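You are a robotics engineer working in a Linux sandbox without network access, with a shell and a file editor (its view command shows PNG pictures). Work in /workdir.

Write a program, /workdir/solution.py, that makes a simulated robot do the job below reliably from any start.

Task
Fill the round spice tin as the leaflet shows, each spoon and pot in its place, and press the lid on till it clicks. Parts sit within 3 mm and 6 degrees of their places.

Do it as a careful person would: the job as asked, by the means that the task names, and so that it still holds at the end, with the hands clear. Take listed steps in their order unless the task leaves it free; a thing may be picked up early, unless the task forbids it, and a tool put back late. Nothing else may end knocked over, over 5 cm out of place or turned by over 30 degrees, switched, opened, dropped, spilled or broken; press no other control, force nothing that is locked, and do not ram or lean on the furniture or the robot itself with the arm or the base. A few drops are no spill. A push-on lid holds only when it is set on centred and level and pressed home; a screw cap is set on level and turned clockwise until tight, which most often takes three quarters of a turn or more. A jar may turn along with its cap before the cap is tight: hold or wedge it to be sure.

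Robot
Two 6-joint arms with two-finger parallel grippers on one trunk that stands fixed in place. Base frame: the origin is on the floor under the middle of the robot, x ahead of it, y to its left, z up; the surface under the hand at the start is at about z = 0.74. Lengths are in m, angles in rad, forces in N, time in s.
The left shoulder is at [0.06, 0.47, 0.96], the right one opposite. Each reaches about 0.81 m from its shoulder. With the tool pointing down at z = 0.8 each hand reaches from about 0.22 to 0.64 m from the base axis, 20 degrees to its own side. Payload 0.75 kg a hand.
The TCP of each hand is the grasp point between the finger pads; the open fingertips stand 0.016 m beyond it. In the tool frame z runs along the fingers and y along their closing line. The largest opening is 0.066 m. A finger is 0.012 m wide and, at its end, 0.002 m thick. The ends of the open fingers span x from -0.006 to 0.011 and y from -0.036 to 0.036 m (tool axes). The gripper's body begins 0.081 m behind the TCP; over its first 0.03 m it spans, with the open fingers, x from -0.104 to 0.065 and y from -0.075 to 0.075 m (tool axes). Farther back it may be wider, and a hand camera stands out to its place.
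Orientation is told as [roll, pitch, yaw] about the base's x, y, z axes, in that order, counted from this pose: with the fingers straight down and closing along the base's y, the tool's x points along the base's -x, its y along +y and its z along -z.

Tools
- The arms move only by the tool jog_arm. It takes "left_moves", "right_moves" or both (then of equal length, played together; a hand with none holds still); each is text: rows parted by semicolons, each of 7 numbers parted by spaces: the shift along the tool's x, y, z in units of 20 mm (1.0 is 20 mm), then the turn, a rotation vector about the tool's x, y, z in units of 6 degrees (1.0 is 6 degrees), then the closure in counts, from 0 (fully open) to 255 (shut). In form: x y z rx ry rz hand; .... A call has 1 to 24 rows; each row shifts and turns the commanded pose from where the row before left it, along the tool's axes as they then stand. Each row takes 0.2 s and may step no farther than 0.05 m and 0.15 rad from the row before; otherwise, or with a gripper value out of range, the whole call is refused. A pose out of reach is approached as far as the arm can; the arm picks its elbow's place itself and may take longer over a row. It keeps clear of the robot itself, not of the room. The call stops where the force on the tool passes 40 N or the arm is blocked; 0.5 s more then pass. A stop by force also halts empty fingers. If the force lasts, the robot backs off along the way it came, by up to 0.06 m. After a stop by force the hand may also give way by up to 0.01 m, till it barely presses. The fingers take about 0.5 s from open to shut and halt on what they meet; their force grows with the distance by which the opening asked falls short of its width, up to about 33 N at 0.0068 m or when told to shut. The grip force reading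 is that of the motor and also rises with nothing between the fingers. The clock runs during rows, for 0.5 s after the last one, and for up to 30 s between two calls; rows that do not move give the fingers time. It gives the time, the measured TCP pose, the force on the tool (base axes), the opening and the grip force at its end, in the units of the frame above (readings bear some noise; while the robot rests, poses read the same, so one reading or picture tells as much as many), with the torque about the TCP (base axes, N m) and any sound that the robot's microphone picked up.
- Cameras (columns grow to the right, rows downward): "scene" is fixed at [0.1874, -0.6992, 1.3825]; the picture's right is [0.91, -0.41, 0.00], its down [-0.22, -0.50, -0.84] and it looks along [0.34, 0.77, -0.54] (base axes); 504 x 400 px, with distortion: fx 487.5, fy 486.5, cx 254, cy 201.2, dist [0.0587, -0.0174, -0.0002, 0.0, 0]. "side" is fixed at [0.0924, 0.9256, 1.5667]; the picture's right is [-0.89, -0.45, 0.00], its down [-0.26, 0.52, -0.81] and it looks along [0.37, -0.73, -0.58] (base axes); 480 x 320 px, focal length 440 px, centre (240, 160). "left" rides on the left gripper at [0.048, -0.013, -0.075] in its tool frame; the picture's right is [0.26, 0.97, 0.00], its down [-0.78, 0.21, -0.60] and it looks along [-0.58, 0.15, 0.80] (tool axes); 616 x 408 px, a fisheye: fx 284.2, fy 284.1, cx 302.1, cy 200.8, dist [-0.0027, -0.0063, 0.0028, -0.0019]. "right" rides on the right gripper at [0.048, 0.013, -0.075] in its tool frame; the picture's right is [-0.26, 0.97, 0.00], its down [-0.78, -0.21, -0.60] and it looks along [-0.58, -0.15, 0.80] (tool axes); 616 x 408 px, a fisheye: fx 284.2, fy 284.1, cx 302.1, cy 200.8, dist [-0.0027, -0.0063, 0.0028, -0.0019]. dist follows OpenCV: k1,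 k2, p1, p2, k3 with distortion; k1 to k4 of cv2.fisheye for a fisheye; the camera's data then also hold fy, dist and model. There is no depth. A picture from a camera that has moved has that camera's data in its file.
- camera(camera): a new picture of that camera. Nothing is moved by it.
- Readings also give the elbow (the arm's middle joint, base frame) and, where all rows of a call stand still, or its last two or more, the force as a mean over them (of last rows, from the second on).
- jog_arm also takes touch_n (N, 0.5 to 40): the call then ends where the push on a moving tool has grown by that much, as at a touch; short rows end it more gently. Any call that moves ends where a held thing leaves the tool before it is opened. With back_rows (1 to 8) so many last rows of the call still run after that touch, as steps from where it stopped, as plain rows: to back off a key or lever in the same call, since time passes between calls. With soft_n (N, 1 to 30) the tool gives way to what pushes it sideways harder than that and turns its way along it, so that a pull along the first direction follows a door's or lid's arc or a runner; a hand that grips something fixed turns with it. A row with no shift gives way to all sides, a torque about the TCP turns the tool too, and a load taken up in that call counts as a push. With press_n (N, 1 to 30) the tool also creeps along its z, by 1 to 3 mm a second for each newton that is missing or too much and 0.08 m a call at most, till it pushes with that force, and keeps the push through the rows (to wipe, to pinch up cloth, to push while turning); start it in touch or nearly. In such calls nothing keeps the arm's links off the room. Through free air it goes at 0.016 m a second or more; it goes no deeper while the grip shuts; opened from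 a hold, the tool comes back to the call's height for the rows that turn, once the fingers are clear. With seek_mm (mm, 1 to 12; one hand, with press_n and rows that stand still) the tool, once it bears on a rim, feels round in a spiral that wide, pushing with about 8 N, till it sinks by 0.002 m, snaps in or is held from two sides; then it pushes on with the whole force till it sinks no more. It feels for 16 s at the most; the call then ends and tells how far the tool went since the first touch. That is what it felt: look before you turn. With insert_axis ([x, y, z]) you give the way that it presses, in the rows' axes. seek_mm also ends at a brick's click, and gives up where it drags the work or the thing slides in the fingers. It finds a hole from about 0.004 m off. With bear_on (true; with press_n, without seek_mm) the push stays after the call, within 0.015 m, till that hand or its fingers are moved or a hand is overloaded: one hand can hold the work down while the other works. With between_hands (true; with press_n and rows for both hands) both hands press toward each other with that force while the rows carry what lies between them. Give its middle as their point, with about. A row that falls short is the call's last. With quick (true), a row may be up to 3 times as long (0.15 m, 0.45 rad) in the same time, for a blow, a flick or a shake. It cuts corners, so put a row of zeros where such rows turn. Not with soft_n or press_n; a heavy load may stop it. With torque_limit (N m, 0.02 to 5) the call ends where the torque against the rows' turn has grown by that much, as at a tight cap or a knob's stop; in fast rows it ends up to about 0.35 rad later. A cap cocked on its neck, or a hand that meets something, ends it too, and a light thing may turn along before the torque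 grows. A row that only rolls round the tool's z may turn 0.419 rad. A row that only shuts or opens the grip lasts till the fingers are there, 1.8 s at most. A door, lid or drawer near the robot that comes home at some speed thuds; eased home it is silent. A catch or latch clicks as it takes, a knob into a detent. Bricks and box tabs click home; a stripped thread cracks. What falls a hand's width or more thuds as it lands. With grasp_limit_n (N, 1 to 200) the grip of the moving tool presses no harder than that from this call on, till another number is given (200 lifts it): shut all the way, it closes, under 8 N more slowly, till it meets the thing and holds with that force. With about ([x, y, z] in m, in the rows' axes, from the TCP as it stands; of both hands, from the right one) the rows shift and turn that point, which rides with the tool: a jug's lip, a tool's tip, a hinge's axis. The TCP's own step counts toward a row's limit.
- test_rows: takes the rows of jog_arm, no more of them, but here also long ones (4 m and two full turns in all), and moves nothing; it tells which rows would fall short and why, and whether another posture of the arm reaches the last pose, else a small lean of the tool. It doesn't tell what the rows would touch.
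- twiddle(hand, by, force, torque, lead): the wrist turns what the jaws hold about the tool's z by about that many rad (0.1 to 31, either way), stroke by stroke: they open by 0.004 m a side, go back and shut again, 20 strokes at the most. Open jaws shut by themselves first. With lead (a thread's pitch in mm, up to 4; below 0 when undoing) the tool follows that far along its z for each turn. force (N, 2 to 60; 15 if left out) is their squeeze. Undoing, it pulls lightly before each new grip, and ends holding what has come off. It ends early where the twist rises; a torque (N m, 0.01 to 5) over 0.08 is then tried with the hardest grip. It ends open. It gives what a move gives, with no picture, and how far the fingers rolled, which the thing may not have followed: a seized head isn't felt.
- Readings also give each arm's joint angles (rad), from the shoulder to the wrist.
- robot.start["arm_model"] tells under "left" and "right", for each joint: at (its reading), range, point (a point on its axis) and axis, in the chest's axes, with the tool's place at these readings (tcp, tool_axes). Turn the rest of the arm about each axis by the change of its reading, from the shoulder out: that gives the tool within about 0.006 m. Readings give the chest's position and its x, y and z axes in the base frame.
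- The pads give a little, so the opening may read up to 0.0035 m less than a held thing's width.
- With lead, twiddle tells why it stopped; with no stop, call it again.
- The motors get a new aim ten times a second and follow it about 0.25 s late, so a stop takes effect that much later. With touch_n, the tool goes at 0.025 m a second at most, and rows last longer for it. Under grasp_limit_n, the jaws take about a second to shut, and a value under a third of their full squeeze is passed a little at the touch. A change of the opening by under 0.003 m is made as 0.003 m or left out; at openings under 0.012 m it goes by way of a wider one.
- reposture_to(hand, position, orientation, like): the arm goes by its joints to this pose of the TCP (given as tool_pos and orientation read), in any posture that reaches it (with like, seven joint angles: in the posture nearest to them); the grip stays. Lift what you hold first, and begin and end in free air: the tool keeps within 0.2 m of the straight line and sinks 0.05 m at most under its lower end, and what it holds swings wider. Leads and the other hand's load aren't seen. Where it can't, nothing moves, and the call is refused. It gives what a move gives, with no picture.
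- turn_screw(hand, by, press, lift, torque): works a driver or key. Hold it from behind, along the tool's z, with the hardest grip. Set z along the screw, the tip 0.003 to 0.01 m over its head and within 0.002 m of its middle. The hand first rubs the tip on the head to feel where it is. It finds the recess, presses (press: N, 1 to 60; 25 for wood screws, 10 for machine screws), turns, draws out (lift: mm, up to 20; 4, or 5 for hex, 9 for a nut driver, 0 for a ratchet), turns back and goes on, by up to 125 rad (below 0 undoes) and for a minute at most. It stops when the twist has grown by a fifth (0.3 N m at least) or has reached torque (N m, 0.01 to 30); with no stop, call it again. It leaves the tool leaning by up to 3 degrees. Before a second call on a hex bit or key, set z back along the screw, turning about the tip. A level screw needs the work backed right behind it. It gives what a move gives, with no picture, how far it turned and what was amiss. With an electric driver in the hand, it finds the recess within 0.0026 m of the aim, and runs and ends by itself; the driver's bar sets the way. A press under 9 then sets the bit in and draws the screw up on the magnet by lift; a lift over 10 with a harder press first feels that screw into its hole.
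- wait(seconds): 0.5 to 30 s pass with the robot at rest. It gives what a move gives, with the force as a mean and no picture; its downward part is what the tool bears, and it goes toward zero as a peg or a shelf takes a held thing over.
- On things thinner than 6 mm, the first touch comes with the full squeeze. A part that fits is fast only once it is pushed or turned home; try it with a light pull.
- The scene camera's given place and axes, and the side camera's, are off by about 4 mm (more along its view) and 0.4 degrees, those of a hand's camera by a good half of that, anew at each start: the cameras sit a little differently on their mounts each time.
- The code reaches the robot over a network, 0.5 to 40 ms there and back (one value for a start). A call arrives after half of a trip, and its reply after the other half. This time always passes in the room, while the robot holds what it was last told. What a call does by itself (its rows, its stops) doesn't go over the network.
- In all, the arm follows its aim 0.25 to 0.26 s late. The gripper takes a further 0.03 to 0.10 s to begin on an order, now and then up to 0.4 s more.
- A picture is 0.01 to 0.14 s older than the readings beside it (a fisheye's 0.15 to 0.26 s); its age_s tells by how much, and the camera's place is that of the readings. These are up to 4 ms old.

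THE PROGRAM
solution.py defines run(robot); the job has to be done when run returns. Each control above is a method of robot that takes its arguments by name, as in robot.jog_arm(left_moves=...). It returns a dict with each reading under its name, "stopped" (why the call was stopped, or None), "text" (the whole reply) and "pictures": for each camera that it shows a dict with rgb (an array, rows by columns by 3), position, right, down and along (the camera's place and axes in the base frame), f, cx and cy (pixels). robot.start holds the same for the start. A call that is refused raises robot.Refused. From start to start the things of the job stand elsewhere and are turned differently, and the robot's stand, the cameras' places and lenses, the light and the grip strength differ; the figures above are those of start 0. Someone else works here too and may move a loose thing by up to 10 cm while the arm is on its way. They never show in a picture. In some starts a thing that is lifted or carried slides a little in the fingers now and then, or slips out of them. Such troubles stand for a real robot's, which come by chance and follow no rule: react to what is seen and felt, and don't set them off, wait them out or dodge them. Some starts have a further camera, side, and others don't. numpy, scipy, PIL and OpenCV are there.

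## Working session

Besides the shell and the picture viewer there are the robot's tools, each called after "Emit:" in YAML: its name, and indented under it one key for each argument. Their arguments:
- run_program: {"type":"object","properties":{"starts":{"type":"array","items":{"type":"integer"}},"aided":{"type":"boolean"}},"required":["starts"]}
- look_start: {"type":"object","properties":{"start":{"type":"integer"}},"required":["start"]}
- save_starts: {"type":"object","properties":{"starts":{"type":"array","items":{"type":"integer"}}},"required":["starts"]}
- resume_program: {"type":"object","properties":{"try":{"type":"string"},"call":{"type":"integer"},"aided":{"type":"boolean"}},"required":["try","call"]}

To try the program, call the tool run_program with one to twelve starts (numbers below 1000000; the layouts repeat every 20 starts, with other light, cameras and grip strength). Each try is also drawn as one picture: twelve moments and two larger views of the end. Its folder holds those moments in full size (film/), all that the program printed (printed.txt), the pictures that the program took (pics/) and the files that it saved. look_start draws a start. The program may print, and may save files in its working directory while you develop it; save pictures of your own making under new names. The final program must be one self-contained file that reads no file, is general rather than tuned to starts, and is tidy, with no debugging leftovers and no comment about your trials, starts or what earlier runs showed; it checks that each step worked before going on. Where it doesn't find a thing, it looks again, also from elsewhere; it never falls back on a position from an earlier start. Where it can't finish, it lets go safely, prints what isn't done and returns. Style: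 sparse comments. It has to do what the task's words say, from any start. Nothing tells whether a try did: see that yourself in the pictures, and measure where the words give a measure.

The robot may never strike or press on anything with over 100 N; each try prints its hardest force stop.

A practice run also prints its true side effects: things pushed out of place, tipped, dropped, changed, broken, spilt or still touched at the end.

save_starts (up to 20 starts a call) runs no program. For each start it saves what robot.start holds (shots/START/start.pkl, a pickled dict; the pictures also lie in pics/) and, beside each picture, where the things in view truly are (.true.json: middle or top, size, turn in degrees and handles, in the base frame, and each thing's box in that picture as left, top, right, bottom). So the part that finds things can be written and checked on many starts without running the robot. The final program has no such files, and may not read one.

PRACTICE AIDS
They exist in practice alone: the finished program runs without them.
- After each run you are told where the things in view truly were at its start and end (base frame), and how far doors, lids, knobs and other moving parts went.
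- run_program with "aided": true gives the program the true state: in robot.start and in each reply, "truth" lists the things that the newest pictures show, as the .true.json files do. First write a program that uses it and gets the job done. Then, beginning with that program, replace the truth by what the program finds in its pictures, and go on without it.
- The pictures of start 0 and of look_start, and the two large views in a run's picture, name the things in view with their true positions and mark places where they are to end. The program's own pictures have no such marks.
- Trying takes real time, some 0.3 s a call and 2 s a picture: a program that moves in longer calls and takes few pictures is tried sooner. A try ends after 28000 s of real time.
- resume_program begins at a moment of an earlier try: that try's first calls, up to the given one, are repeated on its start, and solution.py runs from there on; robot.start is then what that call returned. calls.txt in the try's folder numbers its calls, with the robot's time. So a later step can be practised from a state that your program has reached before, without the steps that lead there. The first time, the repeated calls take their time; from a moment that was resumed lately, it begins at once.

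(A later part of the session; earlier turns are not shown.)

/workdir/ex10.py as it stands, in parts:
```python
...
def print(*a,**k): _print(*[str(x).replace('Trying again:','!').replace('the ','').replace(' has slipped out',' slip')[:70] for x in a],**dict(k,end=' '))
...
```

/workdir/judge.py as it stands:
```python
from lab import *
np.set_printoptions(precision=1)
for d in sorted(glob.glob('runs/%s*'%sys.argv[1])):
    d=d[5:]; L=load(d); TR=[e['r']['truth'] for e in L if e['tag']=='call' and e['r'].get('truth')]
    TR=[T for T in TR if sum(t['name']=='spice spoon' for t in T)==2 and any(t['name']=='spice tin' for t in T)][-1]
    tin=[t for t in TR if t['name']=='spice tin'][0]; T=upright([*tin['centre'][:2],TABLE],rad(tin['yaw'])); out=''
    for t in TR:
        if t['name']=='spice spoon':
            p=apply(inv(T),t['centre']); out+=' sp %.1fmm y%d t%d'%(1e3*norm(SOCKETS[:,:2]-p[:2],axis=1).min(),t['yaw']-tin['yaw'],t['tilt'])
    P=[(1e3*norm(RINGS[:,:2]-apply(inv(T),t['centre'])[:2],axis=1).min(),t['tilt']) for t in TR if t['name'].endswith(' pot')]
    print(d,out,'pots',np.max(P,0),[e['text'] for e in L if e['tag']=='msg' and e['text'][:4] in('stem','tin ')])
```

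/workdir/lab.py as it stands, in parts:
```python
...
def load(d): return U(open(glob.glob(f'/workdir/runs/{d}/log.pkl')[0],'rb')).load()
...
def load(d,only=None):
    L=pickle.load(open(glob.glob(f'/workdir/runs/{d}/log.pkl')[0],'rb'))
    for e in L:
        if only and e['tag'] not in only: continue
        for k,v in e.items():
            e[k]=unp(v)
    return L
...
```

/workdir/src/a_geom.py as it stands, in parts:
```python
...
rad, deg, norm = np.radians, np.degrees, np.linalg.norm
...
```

Emit:
run_program:
  starts: [75,76,77,78,79,80,81,82,83,84]
  aided: true

```text
start 75: the program ran to its end; ended at 949 s after 570 calls; force stops 0; side effects: none; picture: runs/036_start75/film.png
truly, at the start (base frame, m): spice tin middle [0.401, -0.104, 0.762], turned -89.0 degrees; salt pot middle [0.401, 0.151, 0.767], turned 99.0 degrees; chilli pot middle [0.475, 0.051, 0.767], turned 82.0 degrees; turmeric pot middle [0.3, 0.127, 0.767], turned 101.0 degrees; cardamom pot middle [0.325, 0.05, 0.767], turned 108.0 degrees; cumin pot middle [0.558, 0.046, 0.767], turned 80.0 degrees; pepper pot middle [0.403, 0.058, 0.767], turned 83.0 degrees; coriander pot middle [0.525, 0.15, 0.767], turned 79.0 degrees; spice spoon middle [0.672, 0.125, 0.779], turned -100.0 degrees; spice spoon middle [0.659, 0.057, 0.779], turned -100.0 degrees; spice tin lid middle [0.665, -0.12, 0.772], turned 90.0 degrees; mister pump middle [0.409, 0.215, 0.817], turned -90.0 degrees; mister cap middle [0.33, 0.225, 0.765], turned 90.0 degrees; spray button middle [0.33, 0.288, 0.756], turned -90.0 degrees; mister collar middle [0.41, 0.28, 0.76], turned 90.0 degrees; mister board middle [0.375, 0.3, 0.786], turned -90.0 degrees
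truly, at the end (base frame, m): spice tin middle [0.4, -0.103, 0.762], turned -89.0 degrees; salt pot middle [0.4, -0.102, 0.771], turned -40.0 degrees; chilli pot middle [0.401, -0.168, 0.771], turned 4.0 degrees; turmeric pot middle [0.456, -0.134, 0.771], turned -58.0 degrees; cardamom pot middle [0.455, -0.07, 0.771], turned 2.0 degrees; cumin pot middle [0.398, -0.038, 0.771], turned 46.0 degrees; pepper pot middle [0.343, -0.07, 0.771], turned 60.0 degrees; coriander pot middle [0.344, -0.136, 0.771], turned 60.0 degrees; spice spoon middle [0.363, -0.171, 0.775], turned -88.0 degrees; spice spoon middle [0.322, -0.104, 0.775], turned -90.0 degrees; spice tin lid middle [0.4, -0.103, 0.806], turned 42.0 degrees; mister pump middle [0.409, 0.215, 0.817], turned -90.0 degrees; mister bottle middle [0.39, 0.362, 0.81], turned -90.0 degrees; spray button middle [0.33, 0.288, 0.756], turned -90.0 degrees; kulfi cone middle [0.426, -0.319, 0.764], turned -90.0 degrees; cone lid middle [0.317, -0.33, 0.75], turned 90.0 degrees
sp+ sp- sp+ sa+ ca+ tu+ ch+ co- co+ pe+ cu+ li+ The tin is filled and its lid has clicked home.

start 76: the program ran to its end; ended at 1394 s after 832 calls; force stops 0; side effects: none; picture: runs/036_start76/film.png
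truly, at the start (base frame, m): spice tin middle [0.414, -0.117, 0.762], turned -95.0 degrees; salt pot middle [0.412, 0.113, 0.767], turned 85.0 degrees; chilli pot middle [0.486, 0.053, 0.767], turned 87.0 degrees; turmeric pot middle [0.317, 0.116, 0.767], turned 73.0 degrees; cardamom pot middle [0.333, 0.034, 0.767], turned 96.0 degrees; cumin pot middle [0.565, 0.138, 0.767], turned 101.0 degrees; pepper pot middle [0.411, 0.035, 0.767], turned 85.0 degrees; coriander pot middle [0.486, 0.141, 0.767], turned 88.0 degrees; spice spoon middle [0.67, 0.12, 0.779], turned -76.0 degrees; spice spoon middle [0.687, 0.052, 0.779], turned -76.0 degrees; spice tin lid middle [0.657, -0.114, 0.772], turned 99.0 degrees; mister pump middle [0.409, 0.215, 0.817], turned -90.0 degrees; mister cap middle [0.33, 0.225, 0.765], turned 90.0 degrees; kulfi cone middle [0.426, -0.319, 0.764], turned -90.0 degrees; cone lid middle [0.317, -0.33, 0.75], turned 90.0 degrees; spray button middle [0.33, 0.288, 0.756], turned -90.0 degrees
truly, at the end (base frame, m): spice tin middle [0.417, -0.122, 0.762], turned -95.0 degrees; salt pot middle [0.416, -0.121, 0.771], turned -43.0 degrees; chilli pot middle [0.411, -0.186, 0.771], turned -54.0 degrees; turmeric pot middle [0.47, -0.159, 0.771], turned -82.0 degrees; cardamom pot middle [0.475, -0.095, 0.771], turned -21.0 degrees; cumin pot middle [0.422, -0.058, 0.771], turned -23.0 degrees; pepper pot middle [0.364, -0.084, 0.771], turned 70.0 degrees; coriander pot middle [0.358, -0.149, 0.771], turned 69.0 degrees; spice spoon middle [0.372, -0.185, 0.775], turned -96.0 degrees; spice spoon middle [0.339, -0.114, 0.775], turned -96.0 degrees; spice tin lid middle [0.417, -0.122, 0.806], turned 43.0 degrees; mister pump middle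 [0.409, 0.215, 0.817], turned -90.0 degrees; mister bottle middle [0.39, 0.362, 0.81], turned -90.0 degrees; cone lid middle [0.317, -0.33, 0.75], turned 90.0 degrees; kulfi cone middle [0.426, -0.319, 0.764], turned -90.0 degrees; spray button middle [0.33, 0.288, 0.756], turned -90.0 degrees
sp- sp+ sp+ sa+ ca+ tu+ ch- ch+ co- Trying again: the coriander pot did not go in
co- co+ pe+ cu+ sp+ li+ The tin is filled and its lid has clicked home.

start 77: the program ran to its end; ended at 1179 s after 689 calls; force stops 0; side effects: none; picture: runs/036_start77/film.png
truly, at the start (base frame, m): spice tin middle [0.38, -0.112, 0.762], turned -98.0 degrees; salt pot middle [0.412, 0.151, 0.767], turned 93.0 degrees; chilli pot middle [0.489, 0.045, 0.767], turned 92.0 degrees; turmeric pot middle [0.32, 0.128, 0.767], turned 115.0 degrees; cardamom pot middle [0.316, 0.05, 0.767], turned 88.0 degrees; cumin pot middle [0.557, 0.13, 0.767], turned 105.0 degrees; pepper pot middle [0.393, 0.051, 0.767], turned 90.0 degrees; coriander pot middle [0.485, 0.125, 0.767], turned 90.0 degrees; spice spoon middle [0.667, 0.107, 0.779], turned -99.0 degrees; spice spoon middle [0.657, 0.038, 0.779], turned -99.0 degrees; spice tin lid middle [0.632, -0.113, 0.772], turned 88.0 degrees; mister pump middle [0.409, 0.215, 0.817], turned -90.0 degrees; mister cap middle [0.33, 0.225, 0.765], turned 90.0 degrees; mister bottle middle [0.39, 0.362, 0.81], turned -90.0 degrees; mister collar middle [0.41, 0.28, 0.76], turned 90.0 degrees; spray button middle [0.33, 0.288, 0.756], turned -90.0 degrees
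truly, at the end (base frame, m): spice tin middle [0.38, -0.112, 0.762], turned -98.0 degrees; salt pot middle [0.38, -0.112, 0.771], turned -34.0 degrees; chilli pot middle [0.372, -0.176, 0.771], turned -14.0 degrees; turmeric pot middle [0.432, -0.151, 0.771], turned -43.0 degrees; cardamom pot middle [0.44, -0.087, 0.771], turned -37.0 degrees; cumin pot middle [0.389, -0.048, 0.771], turned -22.0 degrees; pepper pot middle [0.329, -0.073, 0.771], turned 64.0 degrees; coriander pot middle [0.32, -0.137, 0.771], turned -99.0 degrees; spice spoon middle [0.333, -0.174, 0.775], turned -97.0 degrees; spice spoon middle [0.304, -0.102, 0.775], turned -97.0 degrees; spice tin lid middle [0.38, -0.112, 0.806], turned 32.0 degrees; mister pump middle [0.409, 0.215, 0.817], turned -90.0 degrees; mister bottle middle [0.39, 0.362, 0.81], turned -90.0 degrees; spray button middle [0.33, 0.288, 0.756], turned -90.0 degrees; cone lid middle [0.317, -0.33, 0.75], turned 90.0 degrees; kulfi cone middle [0.426, -0.319, 0.764], turned -90.0 degrees
sp- sp+ sp- sp+ sa+ ca+ tu+ ch- ch+ Trying again: the coriander pot is not where it was
co- co+ pe+ cu+ li+ The tin is filled and its lid has clicked home.

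start 78: the program ran to its end; ended at 1204 s after 705 calls; force stops 0; side effects: none; picture: runs/036_start78/film.png
truly, at the start (base frame, m): spice tin middle [0.404, -0.118, 0.762], turned -100.0 degrees; salt pot middle [0.399, 0.13, 0.767], turned 69.0 degrees; chilli pot middle [0.502, 0.039, 0.767], turned 88.0 degrees; turmeric pot middle [0.314, 0.143, 0.767], turned 114.0 degrees; cardamom pot middle [0.313, 0.051, 0.767], turned 82.0 degrees; cumin pot middle [0.552, 0.137, 0.767], turned 90.0 degrees; pepper pot middle [0.421, 0.05, 0.767], turned 105.0 degrees; coriander pot middle [0.485, 0.125, 0.767], turned 90.0 degrees; spice spoon middle [0.674, 0.121, 0.779], turned -107.0 degrees; spice spoon middle [0.654, 0.054, 0.779], turned -107.0 degrees; spice tin lid middle [0.647, -0.11, 0.772], turned 90.0 degrees; mister pump middle [0.409, 0.215, 0.817], turned -90.0 degrees; mister cap middle [0.33, 0.225, 0.765], turned 90.0 degrees; kulfi cone middle [0.426, -0.319, 0.764], turned -90.0 degrees; spray button middle [0.33, 0.288, 0.756], turned -90.0 degrees; cone lid middle [0.317, -0.33, 0.75], turned 90.0 degrees
truly, at the end (base frame, m): spice tin middle [0.407, -0.119, 0.762], turned -100.0 degrees; salt pot middle [0.408, -0.119, 0.771], turned -50.0 degrees; chilli pot middle [0.395, -0.182, 0.771], turned -136.0 degrees; turmeric pot middle [0.456, -0.16, 0.771], turned 15.0 degrees; cardamom pot middle [0.468, -0.096, 0.771], turned -47.0 degrees; cumin pot middle [0.418, -0.054, 0.771], turned -48.0 degrees; pepper pot middle [0.359, -0.077, 0.771], turned 74.0 degrees; coriander pot middle [0.347, -0.14, 0.771], turned 78.0 degrees; spice spoon middle [0.357, -0.178, 0.775], turned -100.0 degrees; spice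 spoon middle [0.332, -0.105, 0.775], turned -100.0 degrees; spice tin lid middle [0.407, -0.119, 0.806], turned 30.0 degrees; mister pump middle [0.409, 0.215, 0.817], turned -90.0 degrees; mister bottle middle [0.39, 0.362, 0.81], turned -90.0 degrees; kulfi cone middle [0.426, -0.319, 0.764], turned -90.0 degrees; cone lid middle [0.317, -0.33, 0.75], turned 90.0 degrees; spray button middle [0.33, 0.288, 0.756], turned -90.0 degrees
sp- sp+ sp- sp- sp- sp+ sa+ ca+ Trying again: the turmeric pot is not where it was
tu+ ch- ch+ co- co+ pe+ cu+ li+ The tin is filled and its lid has clicked home.

start 79: the program ran to its end; ended at 1075 s after 655 calls; force stops 0; side effects: none; picture: runs/036_start79/film.png
truly, at the start (base frame, m): spice tin middle [0.429, -0.121, 0.762], turned -89.0 degrees; salt pot middle [0.405, 0.125, 0.767], turned 99.0 degrees; chilli pot middle [0.473, 0.04, 0.767], turned 87.0 degrees; turmeric pot middle [0.333, 0.138, 0.767], turned 82.0 degrees; cardamom pot middle [0.327, 0.052, 0.767], turned 91.0 degrees; cumin pot middle [0.559, 0.142, 0.767], turned 95.0 degrees; pepper pot middle [0.402, 0.045, 0.767], turned 90.0 degrees; coriander pot middle [0.482, 0.121, 0.767], turned 87.0 degrees; spice spoon middle [0.656, 0.149, 0.779], turned -106.0 degrees; spice spoon middle [0.637, 0.082, 0.779], turned -106.0 degrees; spice tin lid middle [0.649, -0.115, 0.772], turned 90.0 degrees; duster middle [0.533, 0.616, 0.76], its own corners [[0.491, 0.579, 0.744], [0.447, 0.637, 0.756], [0.621, 0.64, 0.744], [0.596, 0.58, 0.745]], 24% lying open; blue tape gun middle [0.468, 0.884, 0.769], turned 0.0 degrees; kulfi cone middle [0.426, -0.319, 0.764], turned -90.0 degrees; cone lid middle [0.317, -0.33, 0.75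], turned 90.0 degrees; mister bottle middle [0.39, 0.362, 0.81], turned -90.0 degrees
truly, at the end (base frame, m): spice tin middle [0.431, -0.12, 0.762], turned -89.0 degrees; salt pot middle [0.431, -0.119, 0.771], turned 110.0 degrees; chilli pot middle [0.432, -0.185, 0.771], turned 9.0 degrees; turmeric pot middle [0.487, -0.151, 0.771], turned -67.0 degrees; cardamom pot middle [0.486, -0.086, 0.771], turned 22.0 degrees; cumin pot middle [0.429, -0.054, 0.771], turned -34.0 degrees; pepper pot middle [0.375, -0.087, 0.771], turned 101.0 degrees; coriander pot middle [0.375, -0.153, 0.771], turned 98.0 degrees; spice spoon middle [0.393, -0.187, 0.775], turned -89.0 degrees; spice spoon middle [0.354, -0.12, 0.775], turned -90.0 degrees; spice tin lid middle [0.431, -0.12, 0.806], turned 41.0 degrees; mister pump middle [0.409, 0.215, 0.817], turned -90.0 degrees; mister bottle middle [0.39, 0.362, 0.81], turned -90.0 degrees; spray button middle [0.33, 0.288, 0.756], turned -90.0 degrees; cone lid middle [0.317, -0.33, 0.75], turned 90.0 degrees; kulfi cone middle [0.426, -0.319, 0.764], turned -90.0 degrees
sp- sp+ sp+ sa+ Trying again: the cardamom pot is not where it was
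ca+ tu+ ch+ co- co+ pe+ cu+ li+ The tin is filled and its lid has clicked home.

start 80: the program ran to its end; ended at 1145 s after 678 calls; force stops 0; side effects: none; picture: runs/036_start80/film.png
truly, at the start (base frame, m): spice tin middle [0.422, -0.116, 0.762], turned -85.0 degrees; salt pot middle [0.403, 0.117, 0.767], turned 82.0 degrees; chilli pot middle [0.502, 0.047, 0.767], turned 90.0 degrees; turmeric pot middle [0.304, 0.123, 0.767], turned 108.0 degrees; cardamom pot middle [0.294, 0.043, 0.767], turned 87.0 degrees; cumin pot middle [0.556, 0.143, 0.767], turned 91.0 degrees; pepper pot middle [0.403, 0.04, 0.767], turned 110.0 degrees; coriander pot middle [0.486, 0.147, 0.767], turned 85.0 degrees; spice spoon middle [0.65, 0.121, 0.779], turned -86.0 degrees; spice spoon middle [0.655, 0.051, 0.779], turned -86.0 degrees; spice tin lid middle [0.668, -0.134, 0.772], turned 91.0 degrees; mister pump middle [0.409, 0.215, 0.817], turned -90.0 degrees; mister cap middle [0.33, 0.225, 0.765], turned 90.0 degrees; spray button middle [0.33, 0.288, 0.756], turned -90.0 degrees; mister collar middle [0.41, 0.28, 0.76], turned 90.0 degrees; mister bottle middle [0.39, 0.362, 0.81], turned -90.0 degrees
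truly, at the end (base frame, m): spice tin middle [0.431, -0.115, 0.762], turned -85.0 degrees; salt pot middle [0.432, -0.114, 0.771], turned -47.0 degrees; chilli pot middle [0.437, -0.179, 0.771], turned 15.0 degrees; turmeric pot middle [0.489, -0.142, 0.771], turned -27.0 degrees; cardamom pot middle [0.485, -0.077, 0.771], turned -20.0 degrees; cumin pot middle [0.427, -0.05, 0.771], turned -22.0 degrees; pepper pot middle [0.372, -0.087, 0.771], turned 103.0 degrees; coriander pot middle [0.379, -0.151, 0.771], turned 126.0 degrees; spice spoon middle [0.398, -0.185, 0.775], turned -86.0 degrees; spice spoon middle [0.355, -0.121, 0.775], turned -85.0 degrees; spice tin lid middle [0.431, -0.115, 0.806], turned 46.0 degrees; mister pump middle [0.409, 0.215, 0.817], turned -90.0 degrees; mister bottle middle [0.39, 0.362, 0.81], turned -90.0 degrees; spray button middle [0.33, 0.288, 0.756], turned -90.0 degrees; cone lid middle [0.317, -0.33, 0.75], turned 90.0 degrees; kulfi cone middle [0.426, -0.319, 0.764], turned -90.0 degrees
sp- sp+ sp+ sa+ ca+ tu+ ch- ch+ co- co+ Trying again: the pepper pot is not where it was
pe+ cu+ li+ The tin is filled and its lid has clicked home.

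start 81: the program ran to its end; ended at 1001 s after 601 calls; force stops 0; side effects: none; picture: runs/036_start81/film.png
truly, at the start (base frame, m): spice tin middle [0.382, -0.122, 0.762], turned -84.0 degrees; salt pot middle [0.406, 0.135, 0.767], turned 104.0 degrees; chilli pot middle [0.508, 0.047, 0.767], turned 98.0 degrees; turmeric pot middle [0.325, 0.135, 0.767], turned 92.0 degrees; cardamom pot middle [0.295, 0.039, 0.767], turned 85.0 degrees; cumin pot middle [0.561, 0.144, 0.767], turned 100.0 degrees; pepper pot middle [0.425, 0.031, 0.767], turned 83.0 degrees; coriander pot middle [0.487, 0.131, 0.767], turned 92.0 degrees; spice spoon middle [0.683, 0.135, 0.779], turned -87.0 degrees; spice spoon middle [0.686, 0.065, 0.779], turned -87.0 degrees; spice tin lid middle [0.621, -0.108, 0.772], turned 87.0 degrees; mister pump middle [0.409, 0.215, 0.817], turned -90.0 degrees; mister cap middle [0.33, 0.225, 0.765], turned 90.0 degrees; kulfi cone middle [0.426, -0.319, 0.764], turned -90.0 degrees; cone lid middle [0.317, -0.33, 0.75], turned 90.0 degrees; spray button middle [0.33, 0.288, 0.756], turned -90.0 degrees
truly, at the end (base frame, m): spice tin middle [0.382, -0.122, 0.762], turned -85.0 degrees; salt pot middle [0.381, -0.122, 0.771], turned -12.0 degrees; chilli pot middle [0.388, -0.187, 0.771], turned -55.0 degrees; turmeric pot middle [0.44, -0.15, 0.771], turned -61.0 degrees; cardamom pot middle [0.435, -0.085, 0.771], turned 88.0 degrees; cumin pot middle [0.375, -0.057, 0.771], turned -24.0 degrees; pepper pot middle [0.323, -0.095, 0.771], turned 68.0 degrees; coriander pot middle [0.329, -0.159, 0.771], turned -73.0 degrees; spice spoon middle [0.35, -0.193, 0.775], turned -87.0 degrees; spice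 spoon middle [0.305, -0.129, 0.775], turned -85.0 degrees; spice tin lid middle [0.382, -0.122, 0.806], turned 32.0 degrees; mister pump middle [0.409, 0.215, 0.817], turned -90.0 degrees; mister bottle middle [0.39, 0.362, 0.81], turned -90.0 degrees; kulfi cone middle [0.426, -0.319, 0.764], turned -90.0 degrees; cone lid middle [0.317, -0.33, 0.75], turned 90.0 degrees; spray button middle [0.33, 0.288, 0.756], turned -90.0 degrees
sp+ sp+ sa+ Trying again: the cardamom pot is not where it was
ca+ tu+ ch+ co- co+ pe+ cu+ li+ The tin is filled and its lid has clicked home.

start 82: the program ran to its end; ended at 1044 s after 635 calls; force stops 0; side effects: none; picture: runs/036_start82/film.png
truly, at the start (base frame, m): spice tin middle [0.398, -0.123, 0.762], turned -90.0 degrees; salt pot middle [0.413, 0.125, 0.767], turned 88.0 degrees; chilli pot middle [0.499, 0.033, 0.767], turned 98.0 degrees; turmeric pot middle [0.34, 0.147, 0.767], turned 82.0 degrees; cardamom pot middle [0.297, 0.068, 0.767], turned 91.0 degrees; cumin pot middle [0.564, 0.15, 0.767], turned 98.0 degrees; pepper pot middle [0.379, 0.042, 0.767], turned 87.0 degrees; coriander pot middle [0.483, 0.143, 0.767], turned 99.0 degrees; spice spoon middle [0.643, 0.15, 0.779], turned -81.0 degrees; spice spoon middle [0.655, 0.081, 0.779], turned -81.0 degrees; spice tin lid middle [0.63, -0.128, 0.772], turned 87.0 degrees; kulfi cone middle [0.426, -0.319, 0.764], turned -90.0 degrees; mister pump middle [0.409, 0.215, 0.817], turned -90.0 degrees; cone lid middle [0.317, -0.33, 0.75], turned 90.0 degrees; cone rest middle [0.425, -0.355, 0.746], turned -90.0 degrees; kulfi cone middle [0.426, -0.391, 0.764], turned -90.0 degrees
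truly, at the end (base frame, m): spice tin middle [0.404, -0.126, 0.762], turned -90.0 degrees; salt pot middle [0.404, -0.125, 0.771], turned -10.0 degrees; chilli pot middle [0.405, -0.19, 0.771], turned 7.0 degrees; turmeric pot middle [0.461, -0.158, 0.771], turned -66.0 degrees; cardamom pot middle [0.461, -0.094, 0.771], turned -30.0 degrees; cumin pot middle [0.404, -0.061, 0.771], turned -22.0 degrees; pepper pot middle [0.349, -0.094, 0.771], turned 128.0 degrees; coriander pot middle [0.348, -0.159, 0.771], turned 114.0 degrees; spice spoon middle [0.366, -0.194, 0.775], turned -91.0 degrees; spice spoon middle [0.327, -0.126, 0.775], turned -89.0 degrees; spice tin lid middle [0.404, -0.126, 0.806], turned 37.0 degrees; mister pump middle [0.409, 0.215, 0.817], turned -90.0 degrees; mister bottle middle [0.39, 0.362, 0.81], turned -90.0 degrees; spray button middle [0.33, 0.288, 0.756], turned -90.0 degrees; kulfi cone middle [0.426, -0.319, 0.764], turned -90.0 degrees; mister cap middle [0.33, 0.225, 0.765], turned 90.0 degrees
sp- sp- sp+ sp+ sa+ ca+ tu+ ch+ co- co+ pe+ cu+ li+ The tin is filled and its lid has clicked home.

start 83: the program ran to its end; ended at 1088 s after 666 calls; force stops 0; side effects: none; picture: runs/036_start83/film.png
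truly, at the start (base frame, m): spice tin middle [0.411, -0.119, 0.762], turned -78.0 degrees; salt pot middle [0.396, 0.145, 0.767], turned 105.0 degrees; chilli pot middle [0.534, 0.048, 0.767], turned 80.0 degrees; turmeric pot middle [0.301, 0.126, 0.767], turned 86.0 degrees; cardamom pot middle [0.328, 0.047, 0.767], turned 91.0 degrees; cumin pot middle [0.558, 0.143, 0.767], turned 80.0 degrees; pepper pot middle [0.447, 0.046, 0.767], turned 100.0 degrees; coriander pot middle [0.479, 0.141, 0.767], turned 80.0 degrees; spice spoon middle [0.661, 0.125, 0.779], turned -86.0 degrees; spice spoon middle [0.666, 0.055, 0.779], turned -86.0 degrees; spice tin lid middle [0.649, -0.115, 0.772], turned 90.0 degrees; mister pump middle [0.409, 0.215, 0.817], turned -90.0 degrees; mister cap middle [0.33, 0.225, 0.765], turned 90.0 degrees; spray button middle [0.33, 0.288, 0.756], turned -90.0 degrees; mister collar middle [0.41, 0.28, 0.76], turned 90.0 degrees; mister bottle middle [0.39, 0.362, 0.81], turned -90.0 degrees
truly, at the end (base frame, m): spice tin middle [0.422, -0.124, 0.762], turned -76.0 degrees; salt pot middle [0.422, -0.123, 0.771], turned -20.0 degrees; chilli pot middle [0.438, -0.187, 0.771], turned -6.0 degrees; turmeric pot middle [0.485, -0.141, 0.771], turned -69.0 degrees; cardamom pot middle [0.468, -0.08, 0.771], turned 9.0 degrees; cumin pot middle [0.407, -0.061, 0.771], turned -36.0 degrees; pepper pot middle [0.36, -0.105, 0.771], turned 113.0 degrees; coriander pot middle [0.376, -0.169, 0.771], turned 155.0 degrees; spice spoon middle [0.401, -0.198, 0.775], turned -77.0 degrees; spice spoon middle [0.348, -0.142, 0.775], turned -78.0 degrees; spice tin lid middle [0.422, -0.124, 0.806], turned 35.0 degrees; mister pump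 middle [0.409, 0.215, 0.817], turned -90.0 degrees; mister bottle middle [0.39, 0.362, 0.81], turned -90.0 degrees; kulfi cone middle [0.426, -0.319, 0.764], turned -90.0 degrees; spray button middle [0.33, 0.288, 0.756], turned -90.0 degrees; cone lid middle [0.317, -0.33, 0.75], turned 90.0 degrees
sp- sp+ sp+ sa+ ca+ tu+ ch- ch+ co- co+ pe+ cu+ li+ The tin is filled and its lid has clicked home.

start 84: the program ran to its end; ended at 1198 s after 696 calls; force stops 0; side effects: none; picture: runs/036_start84/film.png
truly, at the start (base frame, m): spice tin middle [0.41, -0.118, 0.762], turned -99.0 degrees; salt pot middle [0.403, 0.124, 0.767], turned 120.0 degrees; chilli pot middle [0.486, 0.053, 0.767], turned 86.0 degrees; turmeric pot middle [0.299, 0.141, 0.767], turned 84.0 degrees; cardamom pot middle [0.297, 0.055, 0.767], turned 96.0 degrees; cumin pot middle [0.559, 0.152, 0.767], turned 94.0 degrees; pepper pot middle [0.378, 0.043, 0.767], turned 91.0 degrees; coriander pot middle [0.485, 0.125, 0.767], turned 90.0 degrees; spice spoon middle [0.663, 0.129, 0.779], turned -94.0 degrees; spice spoon middle [0.658, 0.059, 0.779], turned -94.0 degrees; spice tin lid middle [0.655, -0.113, 0.772], turned 89.0 degrees; mister pump middle [0.409, 0.215, 0.817], turned -90.0 degrees; mister cap middle [0.33, 0.225, 0.765], turned 90.0 degrees; spray button middle [0.33, 0.288, 0.756], turned -90.0 degrees; mister collar middle [0.41, 0.28, 0.76], turned 90.0 degrees; mister board middle [0.375, 0.3, 0.786], turned -90.0 degrees
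truly, at the end (base frame, m): spice tin middle [0.406, -0.117, 0.762], turned -101.0 degrees; salt pot middle [0.407, -0.116, 0.771], turned -3.0 degrees; chilli pot middle [0.393, -0.181, 0.771], turned 60.0 degrees; turmeric pot middle [0.455, -0.16, 0.771], turned -85.0 degrees; cardamom pot middle [0.467, -0.096, 0.771], turned -35.0 degrees; cumin pot middle [0.419, -0.053, 0.771], turned -36.0 degrees; pepper pot middle [0.357, -0.075, 0.771], turned 110.0 degrees; coriander pot middle [0.345, -0.139, 0.771], turned -100.0 degrees; spice spoon middle [0.355, -0.176, 0.775], turned -101.0 degrees; spice spoon middle [0.33, -0.102, 0.775], turned -101.0 degrees; spice tin lid middle [0.406, -0.117, 0.806], turned 19.0 degrees; mister pump middle [0.409, 0.215, 0.817], turned -90.0 degrees; mister bottle middle [0.39, 0.362, 0.81], turned -90.0 degrees; kulfi cone middle [0.426, -0.319, 0.764], turned -90.0 degrees; spray button middle [0.33, 0.288, 0.756], turned -90.0 degrees; cone lid middle [0.317, -0.33, 0.75], turned 90.0 degrees
sp- sp+ sp+ sa+ ca+ tu+ ch- ch+ co- co+ pe+ cu+ Trying again: the spoon is not in its place
sp+ li+ The tin is filled and its lid has clicked home.
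```

```bash
cd /workdir; python3 judge.py 036; python3 an78.py 036; python3 lv.py 036_start76 t | grep -v 'fit lid\|fit .* pot 0.[6-9]' | cut -c1-200 | sed -n '/PLAN corian/,$p' | head -70
```

```text
036_start75  sp 1.1mm y1 t0 sp 0.5mm y-1 t0 pots [1.8 0. ] ['tin again [-0.2  0.  -0.1]', 'stem [-3.1  1.1]', 'stem [1.7 1. ]', 'stem [0.1 1.5]']
036_start76  sp 1.1mm y-1 t0 sp 1.2mm y-1 t0 pots [1.4 0. ] ['tin again [-0.1  0.6 -0.1]', 'stem [-0.3  1.2]', 'stem [-3.8  3. ]', 'stem [-4.   0.6]']
036_start77  sp 1.2mm y1 t0 sp 1.8mm y1 t0 pots [1.3 0. ] ['tin again [-0.2 -0.6  0.7]', 'stem [ 1.7 -1.9]', 'stem [1.5 0.8]', 'stem [3.5 4.1]']
036_start78  sp 1.0mm y0 t0 sp 2.1mm y0 t0 pots [1.6 0. ] ['tin again [ 0.3  0.4 -0.3]', 'stem [0.9 0.5]', 'stem [1.5 0.1]', 'stem [-2.4 -1.3]', 'stem [0.6 1.2]']
036_start79  sp 1.5mm y0 t0 sp 1.9mm y-1 t0 pots [1.8 0. ] ['tin again [ 0.2 -0.1 -0.1]', 'stem [-0.9  0.6]', 'stem [1.4 0.6]', 'stem [ 2.3 -1.5]']
036_start80  sp 1.0mm y-1 t0 sp 2.2mm y0 t0 pots [1.8 0. ] ['tin again [ 0.4 -0.3 -0.2]', 'stem [-0.2  0.4]', 'stem [0.7 0.7]', 'stem [0.8 1.8]']
036_start81  sp 1.1mm y-2 t0 sp 1.0mm y0 t0 pots [1.5 0. ] ['tin again [-0.3 -0.1 -0.2]', 'stem [ 1.  -0.6]', 'stem [-2.1  0.7]']
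036_start82  sp 1.2mm y-1 t0 sp 1.3mm y1 t0 pots [1.2 0. ] ['tin again [0.1 0.4 0. ]', 'stem [-3.4 -1.3]', 'stem [0.1 0.7]', 'stem [3.3 4.3]', 'stem [-2.7  2.6]']
036_start83  sp 1.4mm y-1 t0 sp 2.2mm y-2 t0 pots [1.2 0. ] ['tin again [-0.3 -0.1  0.5]', 'stem [ 0.1 -0.5]', 'stem [0.2 1.8]', 'stem [-3.9  4.9]']
036_start84  sp 0.4mm y0 t0 sp 0.9mm y0 t0 pots [1.4 0. ] ['tin again [ 0.1 -0.1  0.3]', 'stem [-2.2 -0.7]', 'stem [-0.4  4.2]', 'stem [3.1 0.4]', 'stem [ 0.8 -0.1]']
tilt -10 15 14 0
tilt 15 25 9 1
tilt 25 33 20 2
tilt 33 41 21 2
tilt 41 70 7 2
elbow 0 45 0 0
elbow 45 55 5 0
elbow 55 70 26 5
elbow 70 90 17 2
elbow 90 200 23 0
pot tilt 18 elbow 88 roll 16 merit -3.0 miss -0.4 -2.4 11.8 r 036_start76
pot tilt 37 elbow 60 roll 40 merit -0.7 miss -2.6 1.8 8.9 l 036_start76
lid tilt 45 elbow 72 roll -44 merit -0.2 miss 0.7 1.3 7.9 r 036_start76
oon tilt 58 elbow 56 roll 73 merit -4.0 miss -1.0 1.7 14.5 l 036_start77
oon tilt 48 elbow 51 roll 2 merit -5.7 miss 1.1 2.7 19.6 l 036_start78
pot tilt 34 elbow 65 roll 27 merit -1.7 miss 1.4 -3.2 9.3 l 036_start79
pot tilt 29 elbow 86 roll -10 merit -0.2 miss -1.6 0.8 11.3 r 036_start80
pot tilt 41 elbow 69 roll 46 merit -0.5 miss 0.4 -0.2 8.2 l 036_start80
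pot tilt 42 elbow 55 roll 33 merit -0.3 miss 0.6 -0.3 6.2 l 036_start82
oon tilt 49 elbow 70 roll 58 merit -4.3 miss 3.4 1.0 19.6 l 036_start83
pot tilt 28 elbow 58 roll -3 merit -3.1 miss 0.2 -2.1 11.7 l 036_start83
579 # 403 PLAN coriander pot left merit -5.8 tilt 40 az 60 -> -64 tilt 40
580 # 403 PLAN relay left merit -5.5 tilt -24 az -120 -> -30 tilt -24
587 # 409 fit coriander pot 0.59/55 n8 [486.9 143.2 739.4] yaw -0 lean 0.1 d [ 0.9  0.4 -0.6] | err [ 0.8  2.2 -0.6] yaw 88 tilt 0
592 # 413 fit coriander pot 0.48/45 n8 [486.7 143.4 738.9] yaw -0 lean 0.1 d [-0.2  0.1 -0.5] | err [ 0.7  2.4 -1.1] yaw 88 tilt 0
596 # 416 gripped 0.0484
606 # 424 PLAN coriander pot right merit -4.1 tilt 24 az 90 -> 156 tilt 24
622 # 437 gripped 0.0488
623 # 437 MSG turn 240 merit -3.0 az 158
646 # 453 down [-0.4 -2.4 11.8] lean 0.9
660 # 464 tin 0.37/15 [ 417.4 -116.6  741.5] yaw -93 lean 0.4 | err [3.4 2.2 1.5] yaw -95 tilt 0
662 # 464 down [ 4.4 -0.9  1.5] lean 0.3
677 # 474 down [-1.1 -3.1 12.3] lean 1.1
688 # 482 tin 0.48/14 [ 417.4 -116.4  741.4] yaw -94 lean 0.7 | err [2.5 2.4 1.4] yaw -95 tilt 0
690 # 482 down [4.1 0.3 1. ] lean 1.2
709 # 496 down [-0.  -1.8 11.8] lean 0.8
727 # 509 down [-0.5 -5.8 12.6] lean 0.9
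741 # 518 down [-1.4 -2.6 12.2] lean 0.1
746 # 521 fit coriander pot 0.58/65 n45 [ 365.4 -145.7  776.5] yaw 146 lean 0.7 d [ 0.4 -0.1  0.2] | err [ 3.   2.3 -0.5] yaw -121 tilt 1
756 # 530 tin 0.38/11 [ 418.  -115.7  741.4] yaw -93 lean 0.5 | err [3.  2.1 1.4] yaw -95 tilt 0
758 # 530 down [ 3.6 -0.6  0.7] lean 1.5
766 # 537 MSG the coriander pot did not go in
774 # 542 tin 0.33/57 [ 412.7 -180.2  741.6] yaw -94 lean 0.6 | err [ -2.1 -62.3   1.6] yaw -95 tilt 0
775 # 542 tin 0.26/38 [ 359.8 -145.2  741.9] yaw -94 lean 0.7 | err [-55.5 -27.2   1.9] yaw -95 tilt 0
776 # 542 tin 0.24/47 [ 475.3 -153.7  738.5] yaw -106 lean 0.2 | err [ 60.3 -35.7  -1.5] yaw -95 tilt 0
820 # 574 MSG assign lid [0.54]
822 # 574 PLAN coriander pot right merit -4.9 tilt 24 az 80 -> -24 tilt 24
823 # 574 PLAN relay left merit -6.8 tilt -16 az -80 -> -80 tilt -16
834 # 583 fit coriander pot 0.57/54 n8 [347.  107.2 739.7] yaw -2 lean 0.2 d [-0.2  0.1  0.5] | err [ 0.9  2.2 -0.3] yaw 171 tilt 0
838 # 586 gripped 0.0488
847 # 593 PLAN coriander pot right merit -4.8 tilt 32 az 65 -> -34 tilt 32
863 # 606 gripped 0.0488
864 # 606 MSG turn 310 merit -3.9 az -37
888 # 623 down [ 1.7 -0.6  2.7] lean 1.2
895 # 627 SITS coriander pot [ 0.1 -0.3  0.3] [ -0.2  -0.5 -49.4]
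897 # 627 PLAN pepper pot left merit -2.7 tilt 24 az -60 -> -84 tilt 24
912 # 639 gripped 0.0488
913 # 639 MSG turn 80 merit -2.8 az -74
942 # 663 tin 0.47/40 [ 417.9 -115.1  739.8] yaw -94 lean 0.3 | err [ 3.   2.8 -0.2] yaw -95 tilt 0
944 # 663 down [-0.8  0.8  0.5] lean 1.2
951 # 667 SITS pepper pot [-0.3 -0.1  0.6] [ 0.6  0.9 79.8]
953 # 667 PLAN cumin pot left merit -1.9 tilt 40 az 30 -> -94 tilt 40
968 # 679 gripped 0.0488
969 # 679 MSG turn 330 merit -0.7 az -94
981 # 688 tin 0.45/23 [ 417.6 -115.5  739.4] yaw -94 lean 0.2 | err [ 2.7  2.5 -0.6] yaw -95 tilt 0
992 # 697 tin 0.37/18 [ 417.2 -117.7  739.2] yaw -93 lean 0.4 | err [ 1.2  2.4 -0.8] yaw -95 tilt 0
994 # 697 down [-2.6  1.8  8.9] lean 0.7
998 # 700 tin 0.41/21 [ 419.1 -117.3  739.2] yaw -94 lean 0.2 | err [ 3.   2.7 -0.8] yaw -95 tilt 0
1012 # 710 down [-1.9  1.   0.7] lean 0.7
1017 # 714 tin 0.46/23 [ 418.8 -119.6  739.4] yaw -95 lean 0.4 | err [ 2.   2.4 -0.6] yaw -95 tilt 0
1019 # 714 SITS cumin pot [-0.7  0.5  1.1] [ -0.2  -0.4 -31.2]
1036 # 726 fit spoon 0.61/78 n8 [ 374.1 -183.7  743.8] yaw -97 lean 0.3 d [-0.2  0.   1.1] | err [ 2.9  1.4 -0.2] yaw -96 tilt 0
1037 # 726 SITS spoon [-0.4  0.1  1.1] [-0.2 -0.4 -2.4]
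1041 # 726 fit spoon 0.49/42 n8 [ 341.1 -112.9  742.8] yaw -90 lean 5.1 d [-0.1 -0.1  0. ] | err [ 1.3  2.2 -1.4] yaw -91 tilt 6
1042 # 726 SITS spoon [-2.4 -0.1 -0.1] [-0.4 -5.2  5.4]
1047 # 726 SITS salt pot [-0.2  0.6  0.2] [  1.   -0.6 -26.8]
1051 # 726 fit cardamom pot 0.58/152 n8 [477.7 -92.4 743.2] yaw -116 lean 0.6 d [ 1.5 -2.9  0.6] | err [ 3.5  2.4 -0.8] yaw -21 tilt 0
1052 # 726 SITS cardamom pot [-0.2 -0.4  0.6] [  0.4  -0.4 -21. ]
1057 # 726 SITS turmeric pot [ 1.2 -0.1 -0.1] [  0.7  -0.4 -59.3]
1062 # 726 SITS chilli pot [ 0.5 -0.5  0.1] [-0.1 -0.4 18.7]
1067 # 726 SITS coriander pot [ 0.7 -0.3  0.3] [  0.4  -0.6 -52.1]
1072 # 726 SITS pepper pot [0.3 0.4 0.1] [ 0.4 -0.4 80. ]
1077 # 726 SITS cumin pot [0.2 0.5 0.1] [  0.6  -0.5 -29.4]
1078 # 726 PLAN square 50 right merit -15.7 tilt 0 az 85 -> 85 tilt 0
1083 # 729 fit spoon 0.60/25 n8 [ 340.5 -112.9  743.1] yaw -95 lean 4.6 d [-0.7  0.1 -0.2] | err [ 1.   2.5 -1. ] yaw -91 tilt 6
1084 # 729 SITS spoon [-2.8  0.5 -0.2] [-0.8 -4.7 -0.1]
1091 # 733 fit spoon 0.55/47 n8 [ 341.3 -113.2  743.9] yaw -90 lean 5.0 d [0.1 0.  0.1] | err [ 1.6  2.1 -0.3] yaw -91 tilt 6
1092 # 733 SITS spoon [-2.2  0.3  0. ] [-0.9 -5.   5.2]
1097 # 737 gripped 0.0084
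1098 # 737 MSG stem [-4.   0.6]
1119 # 755 tin 0.43/21 [ 418.5 -119.   740.8] yaw -95 lean 0.5 | err [2.5 2.8 0.8] yaw -95 tilt 0
```

```bash
cd /workdir; cat > an97.py <<'E'
from lv import *
run=sys.argv[1]
try: L=load(run,['x'])
except Exception: sys.exit()
TR=[]
for i,e in enumerate(L):
    if e['tag']=='call' and e['r'].get('truth'): TR=e['r']['truth']
    if e['tag']=='down' and TR:
        m=1e3*e['miss']; nm=e['name']; ent={'spoon':19,'lid':12}.get(nm,11.6)
        if m[2]<ent-6 and norm(m[:2])>2.8:
            t=[t for t in TR if t['name'].endswith(nm)]; tin=[t for t in TR if t['name']=='spice tin']
            print(run,nm,m.round(1),'lean %.1f'%deg(e['lean']),[(round(1e3*x['centre'][2]),x['tilt']) for x in t],[(round(1e3*x['centre'][2]),x['tilt']) for x in tin])
E
for r in $(ls runs | grep '^03[0-6]_\|^02[6-9]_'); do python3 an97.py $r; done 2>&1 | tail -50
```

```text
027_start50 spoon [ 5.1 -0.1 11. ] lean 8.4 [(775, 0), (786, 2)] [(762, 0)]
033_start64 spoon [-3.2 -3.3  6.8] lean 5.0 [(775, 0), (782, 2)] [(762, 0)]
033_start64 spoon [-1.8 -4.   7.4] lean 1.4 [(775, 0), (783, 3)] [(762, 0)]
033_start64 spoon [-2.9 -1.6  8.4] lean 1.6 [(775, 0), (784, 1)] [(762, 0)]
033_start64 coriander pot [-2.5  1.3  3.4] lean 0.9 [(774, 1)] [(762, 0)]
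034_start63 spoon [-2.2 -2.1  6.9] lean 5.7 [(781, 4), (775, 0)] [(762, 0)]
034_start66 spoon [-5.8 11.  11.3] lean 15.7 [(775, 0), (785, 18)] [(762, 0)]
034_start66 spoon [-3.3  4.5 10.5] lean 4.9 [(775, 0), (786, 16)] [(762, 0)]
035_start71 spoon [-2.6  1.2  8.4] lean 1.9 [(775, 0), (783, 3)] [(762, 0)]
036_start76 coriander pot [ 4.4 -0.9  1.5] lean 0.3 [(773, 2)] [(762, 0)]
036_start76 coriander pot [4.1 0.3 1. ] lean 1.2 [(772, 0)] [(762, 0)]
036_start76 coriander pot [ 3.6 -0.6  0.7] lean 1.5 [(771, 1)] [(762, 0)]
036_start77 coriander pot [ 0.9 -3.1  2. ] lean 0.1 [(774, 1)] [(762, 0)]
036_start80 spoon [-3.1 -0.4  8.7] lean 4.5 [(775, 0), (782, 1)] [(762, 0)]
036_start81 chilli pot [-1.8 -2.3  4.1] lean 1.5 [(775, 2)] [(762, 0)]
036_start83 spoon [-2.9 -0.4  8.2] lean 4.8 [(775, 0), (781, 3)] [(762, 0)]
```

```bash
cd /workdir; python3 lv.py 036_start84 t | grep -v 'fit lid\|fit .* pot 0.[6-9]' | cut -c1-200 | sed -n '/PLAN cumin/,$p' | head -44; python3 lv.py 036_start78 t | grep -v 'fit lid\|fit .* pot' | cut -c1-200 | sed -n '/PLAN spoon/,/PLAN salt/p' | grep -v ' fit '
```

```text
738 # 520 PLAN cumin pot left merit -1.9 tilt 40 az 30 -> -101 tilt 40
750 # 529 gripped 0.0483
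751 # 529 MSG turn 330 merit -0.6 az -101
763 # 538 tin 0.28/17 [ 404.4 -117.   739.2] yaw -100 lean 0.2 | err [-1.5  0.  -0.8] yaw -101 tilt 0
776 # 547 down [-0.6  1.8  0. ] lean 1.1
783 # 551 SITS cumin pot [-0.1  1.8  0.3] [ -0.2   0.1 -29.9]
800 # 563 fit spoon 0.56/74 n8 [ 353.6 -175.8  744.5] yaw -102 lean 0.5 d [ 0.3 -0.   2. ] | err [-1.6  0.1  0.5] yaw -101 tilt 0
801 # 563 SITS spoon [ 0.1 -0.1  2. ] [ 0.1 -0.3 -0.7]
805 # 563 fit spoon 0.32/27 n8 [ 327.9 -101.9  742.8] yaw -105 lean 1.2 d [ 0.  -0.1  0.2] | err [-1.6 -0.3 -1.3] yaw -101 tilt 0
806 # 563 MSG the spoon is not in its place
813 # 567 tin 0.10/9 [ 453.8 -158.8  741.3] yaw -101 lean 0.4 | err [ 47.8 -41.    1.3] yaw -101 tilt 0
814 # 567 tin 0.03/2 [417.5 -52.3 739.6] yaw -101 lean 0.3 | err [11.6 65.8 -0.4] yaw -101 tilt 0
815 # 567 tin 0.09/7 [466.1 -95.6 740.8] yaw -101 lean 0.5 | err [60.1 22.6  0.8] yaw -101 tilt 0
849 # 599 MSG assign spoon []
859 # 599 MSG assign lid [0.5]
860 # 599 SEARCH spoon 0.67 [ 328.6 -100.9  743. ] yaw -98 lean 0.6 | err [-0.6  1.3 -1. ] yaw -101 tilt 0
862 # 599 PLAN square 53 right merit -15.7 tilt 0 az 79 -> 79 tilt 0
869 # 604 fit spoon 0.54/22 n8 [ 328.2 -101.4  742.7] yaw -104 lean 0.9 d [-0.1  0.   0.1] | err [-1.3  0.8 -1.4] yaw -101 tilt 0
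870 # 604 SITS spoon [-0.4  0.3  0.1] [-0.5 -0.7 -2.9]
876 # 609 tin 0.45/18 [ 405.  -116.5  740.3] yaw -101 lean 0.5 | err [-1.   1.3  0.3] yaw -101 tilt 0
878 # 609 fit spoon 0.51/42 n8 [ 328.1 -101.4  743.3] yaw -99 lean 0.1 d [-0.   0.   0.1] | err [-0.9  0.7 -0.7] yaw -101 tilt 0
879 # 609 SITS spoon [0.  0.3 0.1] [-0.6  0.2  2.2]
888 # 617 gripped 0.0069
889 # 617 MSG stem [ 0.8 -0.1]
906 # 630 fit spoon 0.46/63 n8 [ 328.2 -101.6  744. ] yaw -103 lean 0.5 d [ 0.6 -0.   1.4] | err [-2.1  1.5 -0. ] yaw -101 tilt 0
907 # 630 SITS spoon [0.5 0.1 1.4] [-0.2 -0.2 -2.6]
922 # 640 fit spoon 0.59/73 n8 [ 353.7 -175.9  743.5] yaw -101 lean 0.6 d [-0.1  0.   1.1] | err [-1.6  0.1 -0.5] yaw -101 tilt 0
923 # 640 SITS spoon [-0.3 -0.   1.1] [ 0.1 -0.5 -0.2]
927 # 640 fit spoon 0.40/34 n8 [ 328.1 -101.9  742.6] yaw -97 lean 0.6 d [0.1 0.  0.4] | err [-2.1  1.4 -1.4] yaw -101 tilt 0
928 # 640 SITS spoon [-0.   0.3  0.4] [-0.5 -0.2  3.6]
932 # 640 fit salt pot 0.58/182 n8 [ 406.4 -115.2  743.6] yaw -118 lean 1.5 d [3.3 0.1 1.3] | err [-0.1  1.3 -0.4] yaw -3 tilt 0
933 # 640 SITS salt pot [1.1 0.9 1.3] [  1.1  -0.8 -17.2]
937 # 640 fit cardamom pot 0.58/101 n8 [465.8 -95.1 742.3] yaw -130 lean 0.2 d [ 2.8  0.2 -0.3] | err [-0.1  1.8 -1.7] yaw -35 tilt 0
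938 # 640 SITS cardamom pot [-0.   0.1 -0.3] [  0.1   0.3 -29.6]
942 # 640 fit turmeric pot 0.53/159 n8 [ 453.8 -159.   742.8] yaw -171 lean 0.2 d [ 0.9  0.8 -0.1] | err [-0.1  1.1 -1.2] yaw -85 tilt 0
943 # 640 SITS turmeric pot [-0.1 -0.3 -0.1] [ -0.    0.5 -70.2]
947 # 640 fit chilli pot 0.56/158 n8 [ 391.4 -180.1  743.1] yaw -100 lean 1.0 d [-3.1  2.4  0.6] | err [-1.2  0.8 -0.9] yaw 60 tilt 0
948 # 640 SITS chilli pot [-1.1 -0.3  0.6] [0.2 1.3 1.3]
953 # 640 SITS coriander pot [-0.5 -0.4  1.3] [  0.5  -0.3 -39.9]
957 # 640 fit pepper pot 0.57/136 n8 [355.8 -74.  743.3] yaw 18 lean 0.3 d [-0.4 -1.9  0.7] | err [-1.2  1.9 -0.7] yaw 110 tilt 0
958 # 640 SITS pepper pot [-0.1  0.5  0.7] [  0.1  -0.2 118.9]
962 # 640 fit cumin pot 0.59/105 n8 [418.  -51.6 742.8] yaw -131 lean 0.5 d [1.  1.5 0. ] | err [-1.1  2.2 -1.2] yaw -36 tilt 0
963 # 640 SITS cumin pot [0.9 1.3 0. ] [  0.4   0.  -30.8]
964 # 640 PLAN lid right merit -2.4 tilt 48 az 10 -> -61 tilt 48
150 # 105 PLAN spoon left merit -9.8 tilt 48 az -43 -> -75 tilt 48
163 # 115 gripped 0.014
164 # 115 PLAN spoon left merit -7.0 tilt 52 az -22 -> -115 tilt 52
165 # 115 MSG turn 330 merit -5.7 az -66
191 # 133 down [ 1.1  2.7 19.6] lean 1.9
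214 # 149 down [1.2 1.1 7.9] lean 3.3
235 # 165 SITS spoon [0.  0.2 0.7] [ -0.3   0.4 -25.4]
237 # 165 PLAN square 50 right merit -13.8 tilt 0 az 80 -> 80 tilt 0
243 # 168 SITS spoon [ 0.2  0.4 -0. ] [ -0.9   0.1 -26.8]
252 # 173 SITS spoon [0.2 0.4 0.2] [ -0.7   0.  -26.9]
254 # 174 gripped 0.0071
255 # 174 MSG stem [0.9 0.5]
273 # 187 SITS spoon [-0.2  0.1  1.3] [-0.3  0.4 -1.2]
275 # 187 PLAN spoon left merit -7.1 tilt 52 az -22 -> -115 tilt 52
290 # 199 gripped 0.0153
291 # 199 MSG turn 260 merit -5.4 az -115
322 # 222 down [ 0.2 -0.8  7.2] lean 1.9
344 # 239 SITS spoon [0.2 0.1 1.1] [ -0.5   0.9 -98.9]
346 # 239 PLAN square 50 right merit -13.5 tilt 0 az 21 -> 21 tilt 0
352 # 242 SITS spoon [ 0.8 -0.   0. ] [ -1.1   1.3 -99.1]
360 # 246 SITS spoon [ 0.8  0.8 -0. ] [  0.1   2.4 -98.5]
364 # 249 gripped 0.0073
365 # 249 MSG stem [1.5 0.1]
382 # 261 SITS spoon [-1.8 -0.4  1.3] [  3.4  -2.6 -67.1]
384 # 261 PLAN square 50 right merit -13.6 tilt 0 az 53 -> 53 tilt 0
390 # 264 SITS spoon [-1.5 -0.3 -0. ] [  2.2  -2.1 -66.3]
400 # 270 SITS spoon [-1.5 -0.4 -0.3] [  1.8  -2.3 -66.1]
405 # 274 gripped 0.0078
406 # 274 MSG stem [-2.4 -1.3]
426 # 289 SITS spoon [ 0.1 -0.1  1.7] [ -0.2   0.4 -36.7]
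428 # 289 PLAN square 50 right merit -13.9 tilt 0 az 80 -> 80 tilt 0
434 # 292 SITS spoon [0.6 0.4 0.1] [ -1.2   0.6 -35.9]
443 # 297 SITS spoon [ 0.7  0.4 -0. ] [ -1.5   0.4 -36.5]
445 # 298 gripped 0.0073
446 # 298 MSG stem [0.6 1.2]
464 # 311 SITS spoon [ 0.7 -0.2  1.6] [ 0.1  0.7 -0.1]
466 # 311 PLAN salt pot right merit -1.3 tilt 40 az 70 -> -60 tilt 40
```

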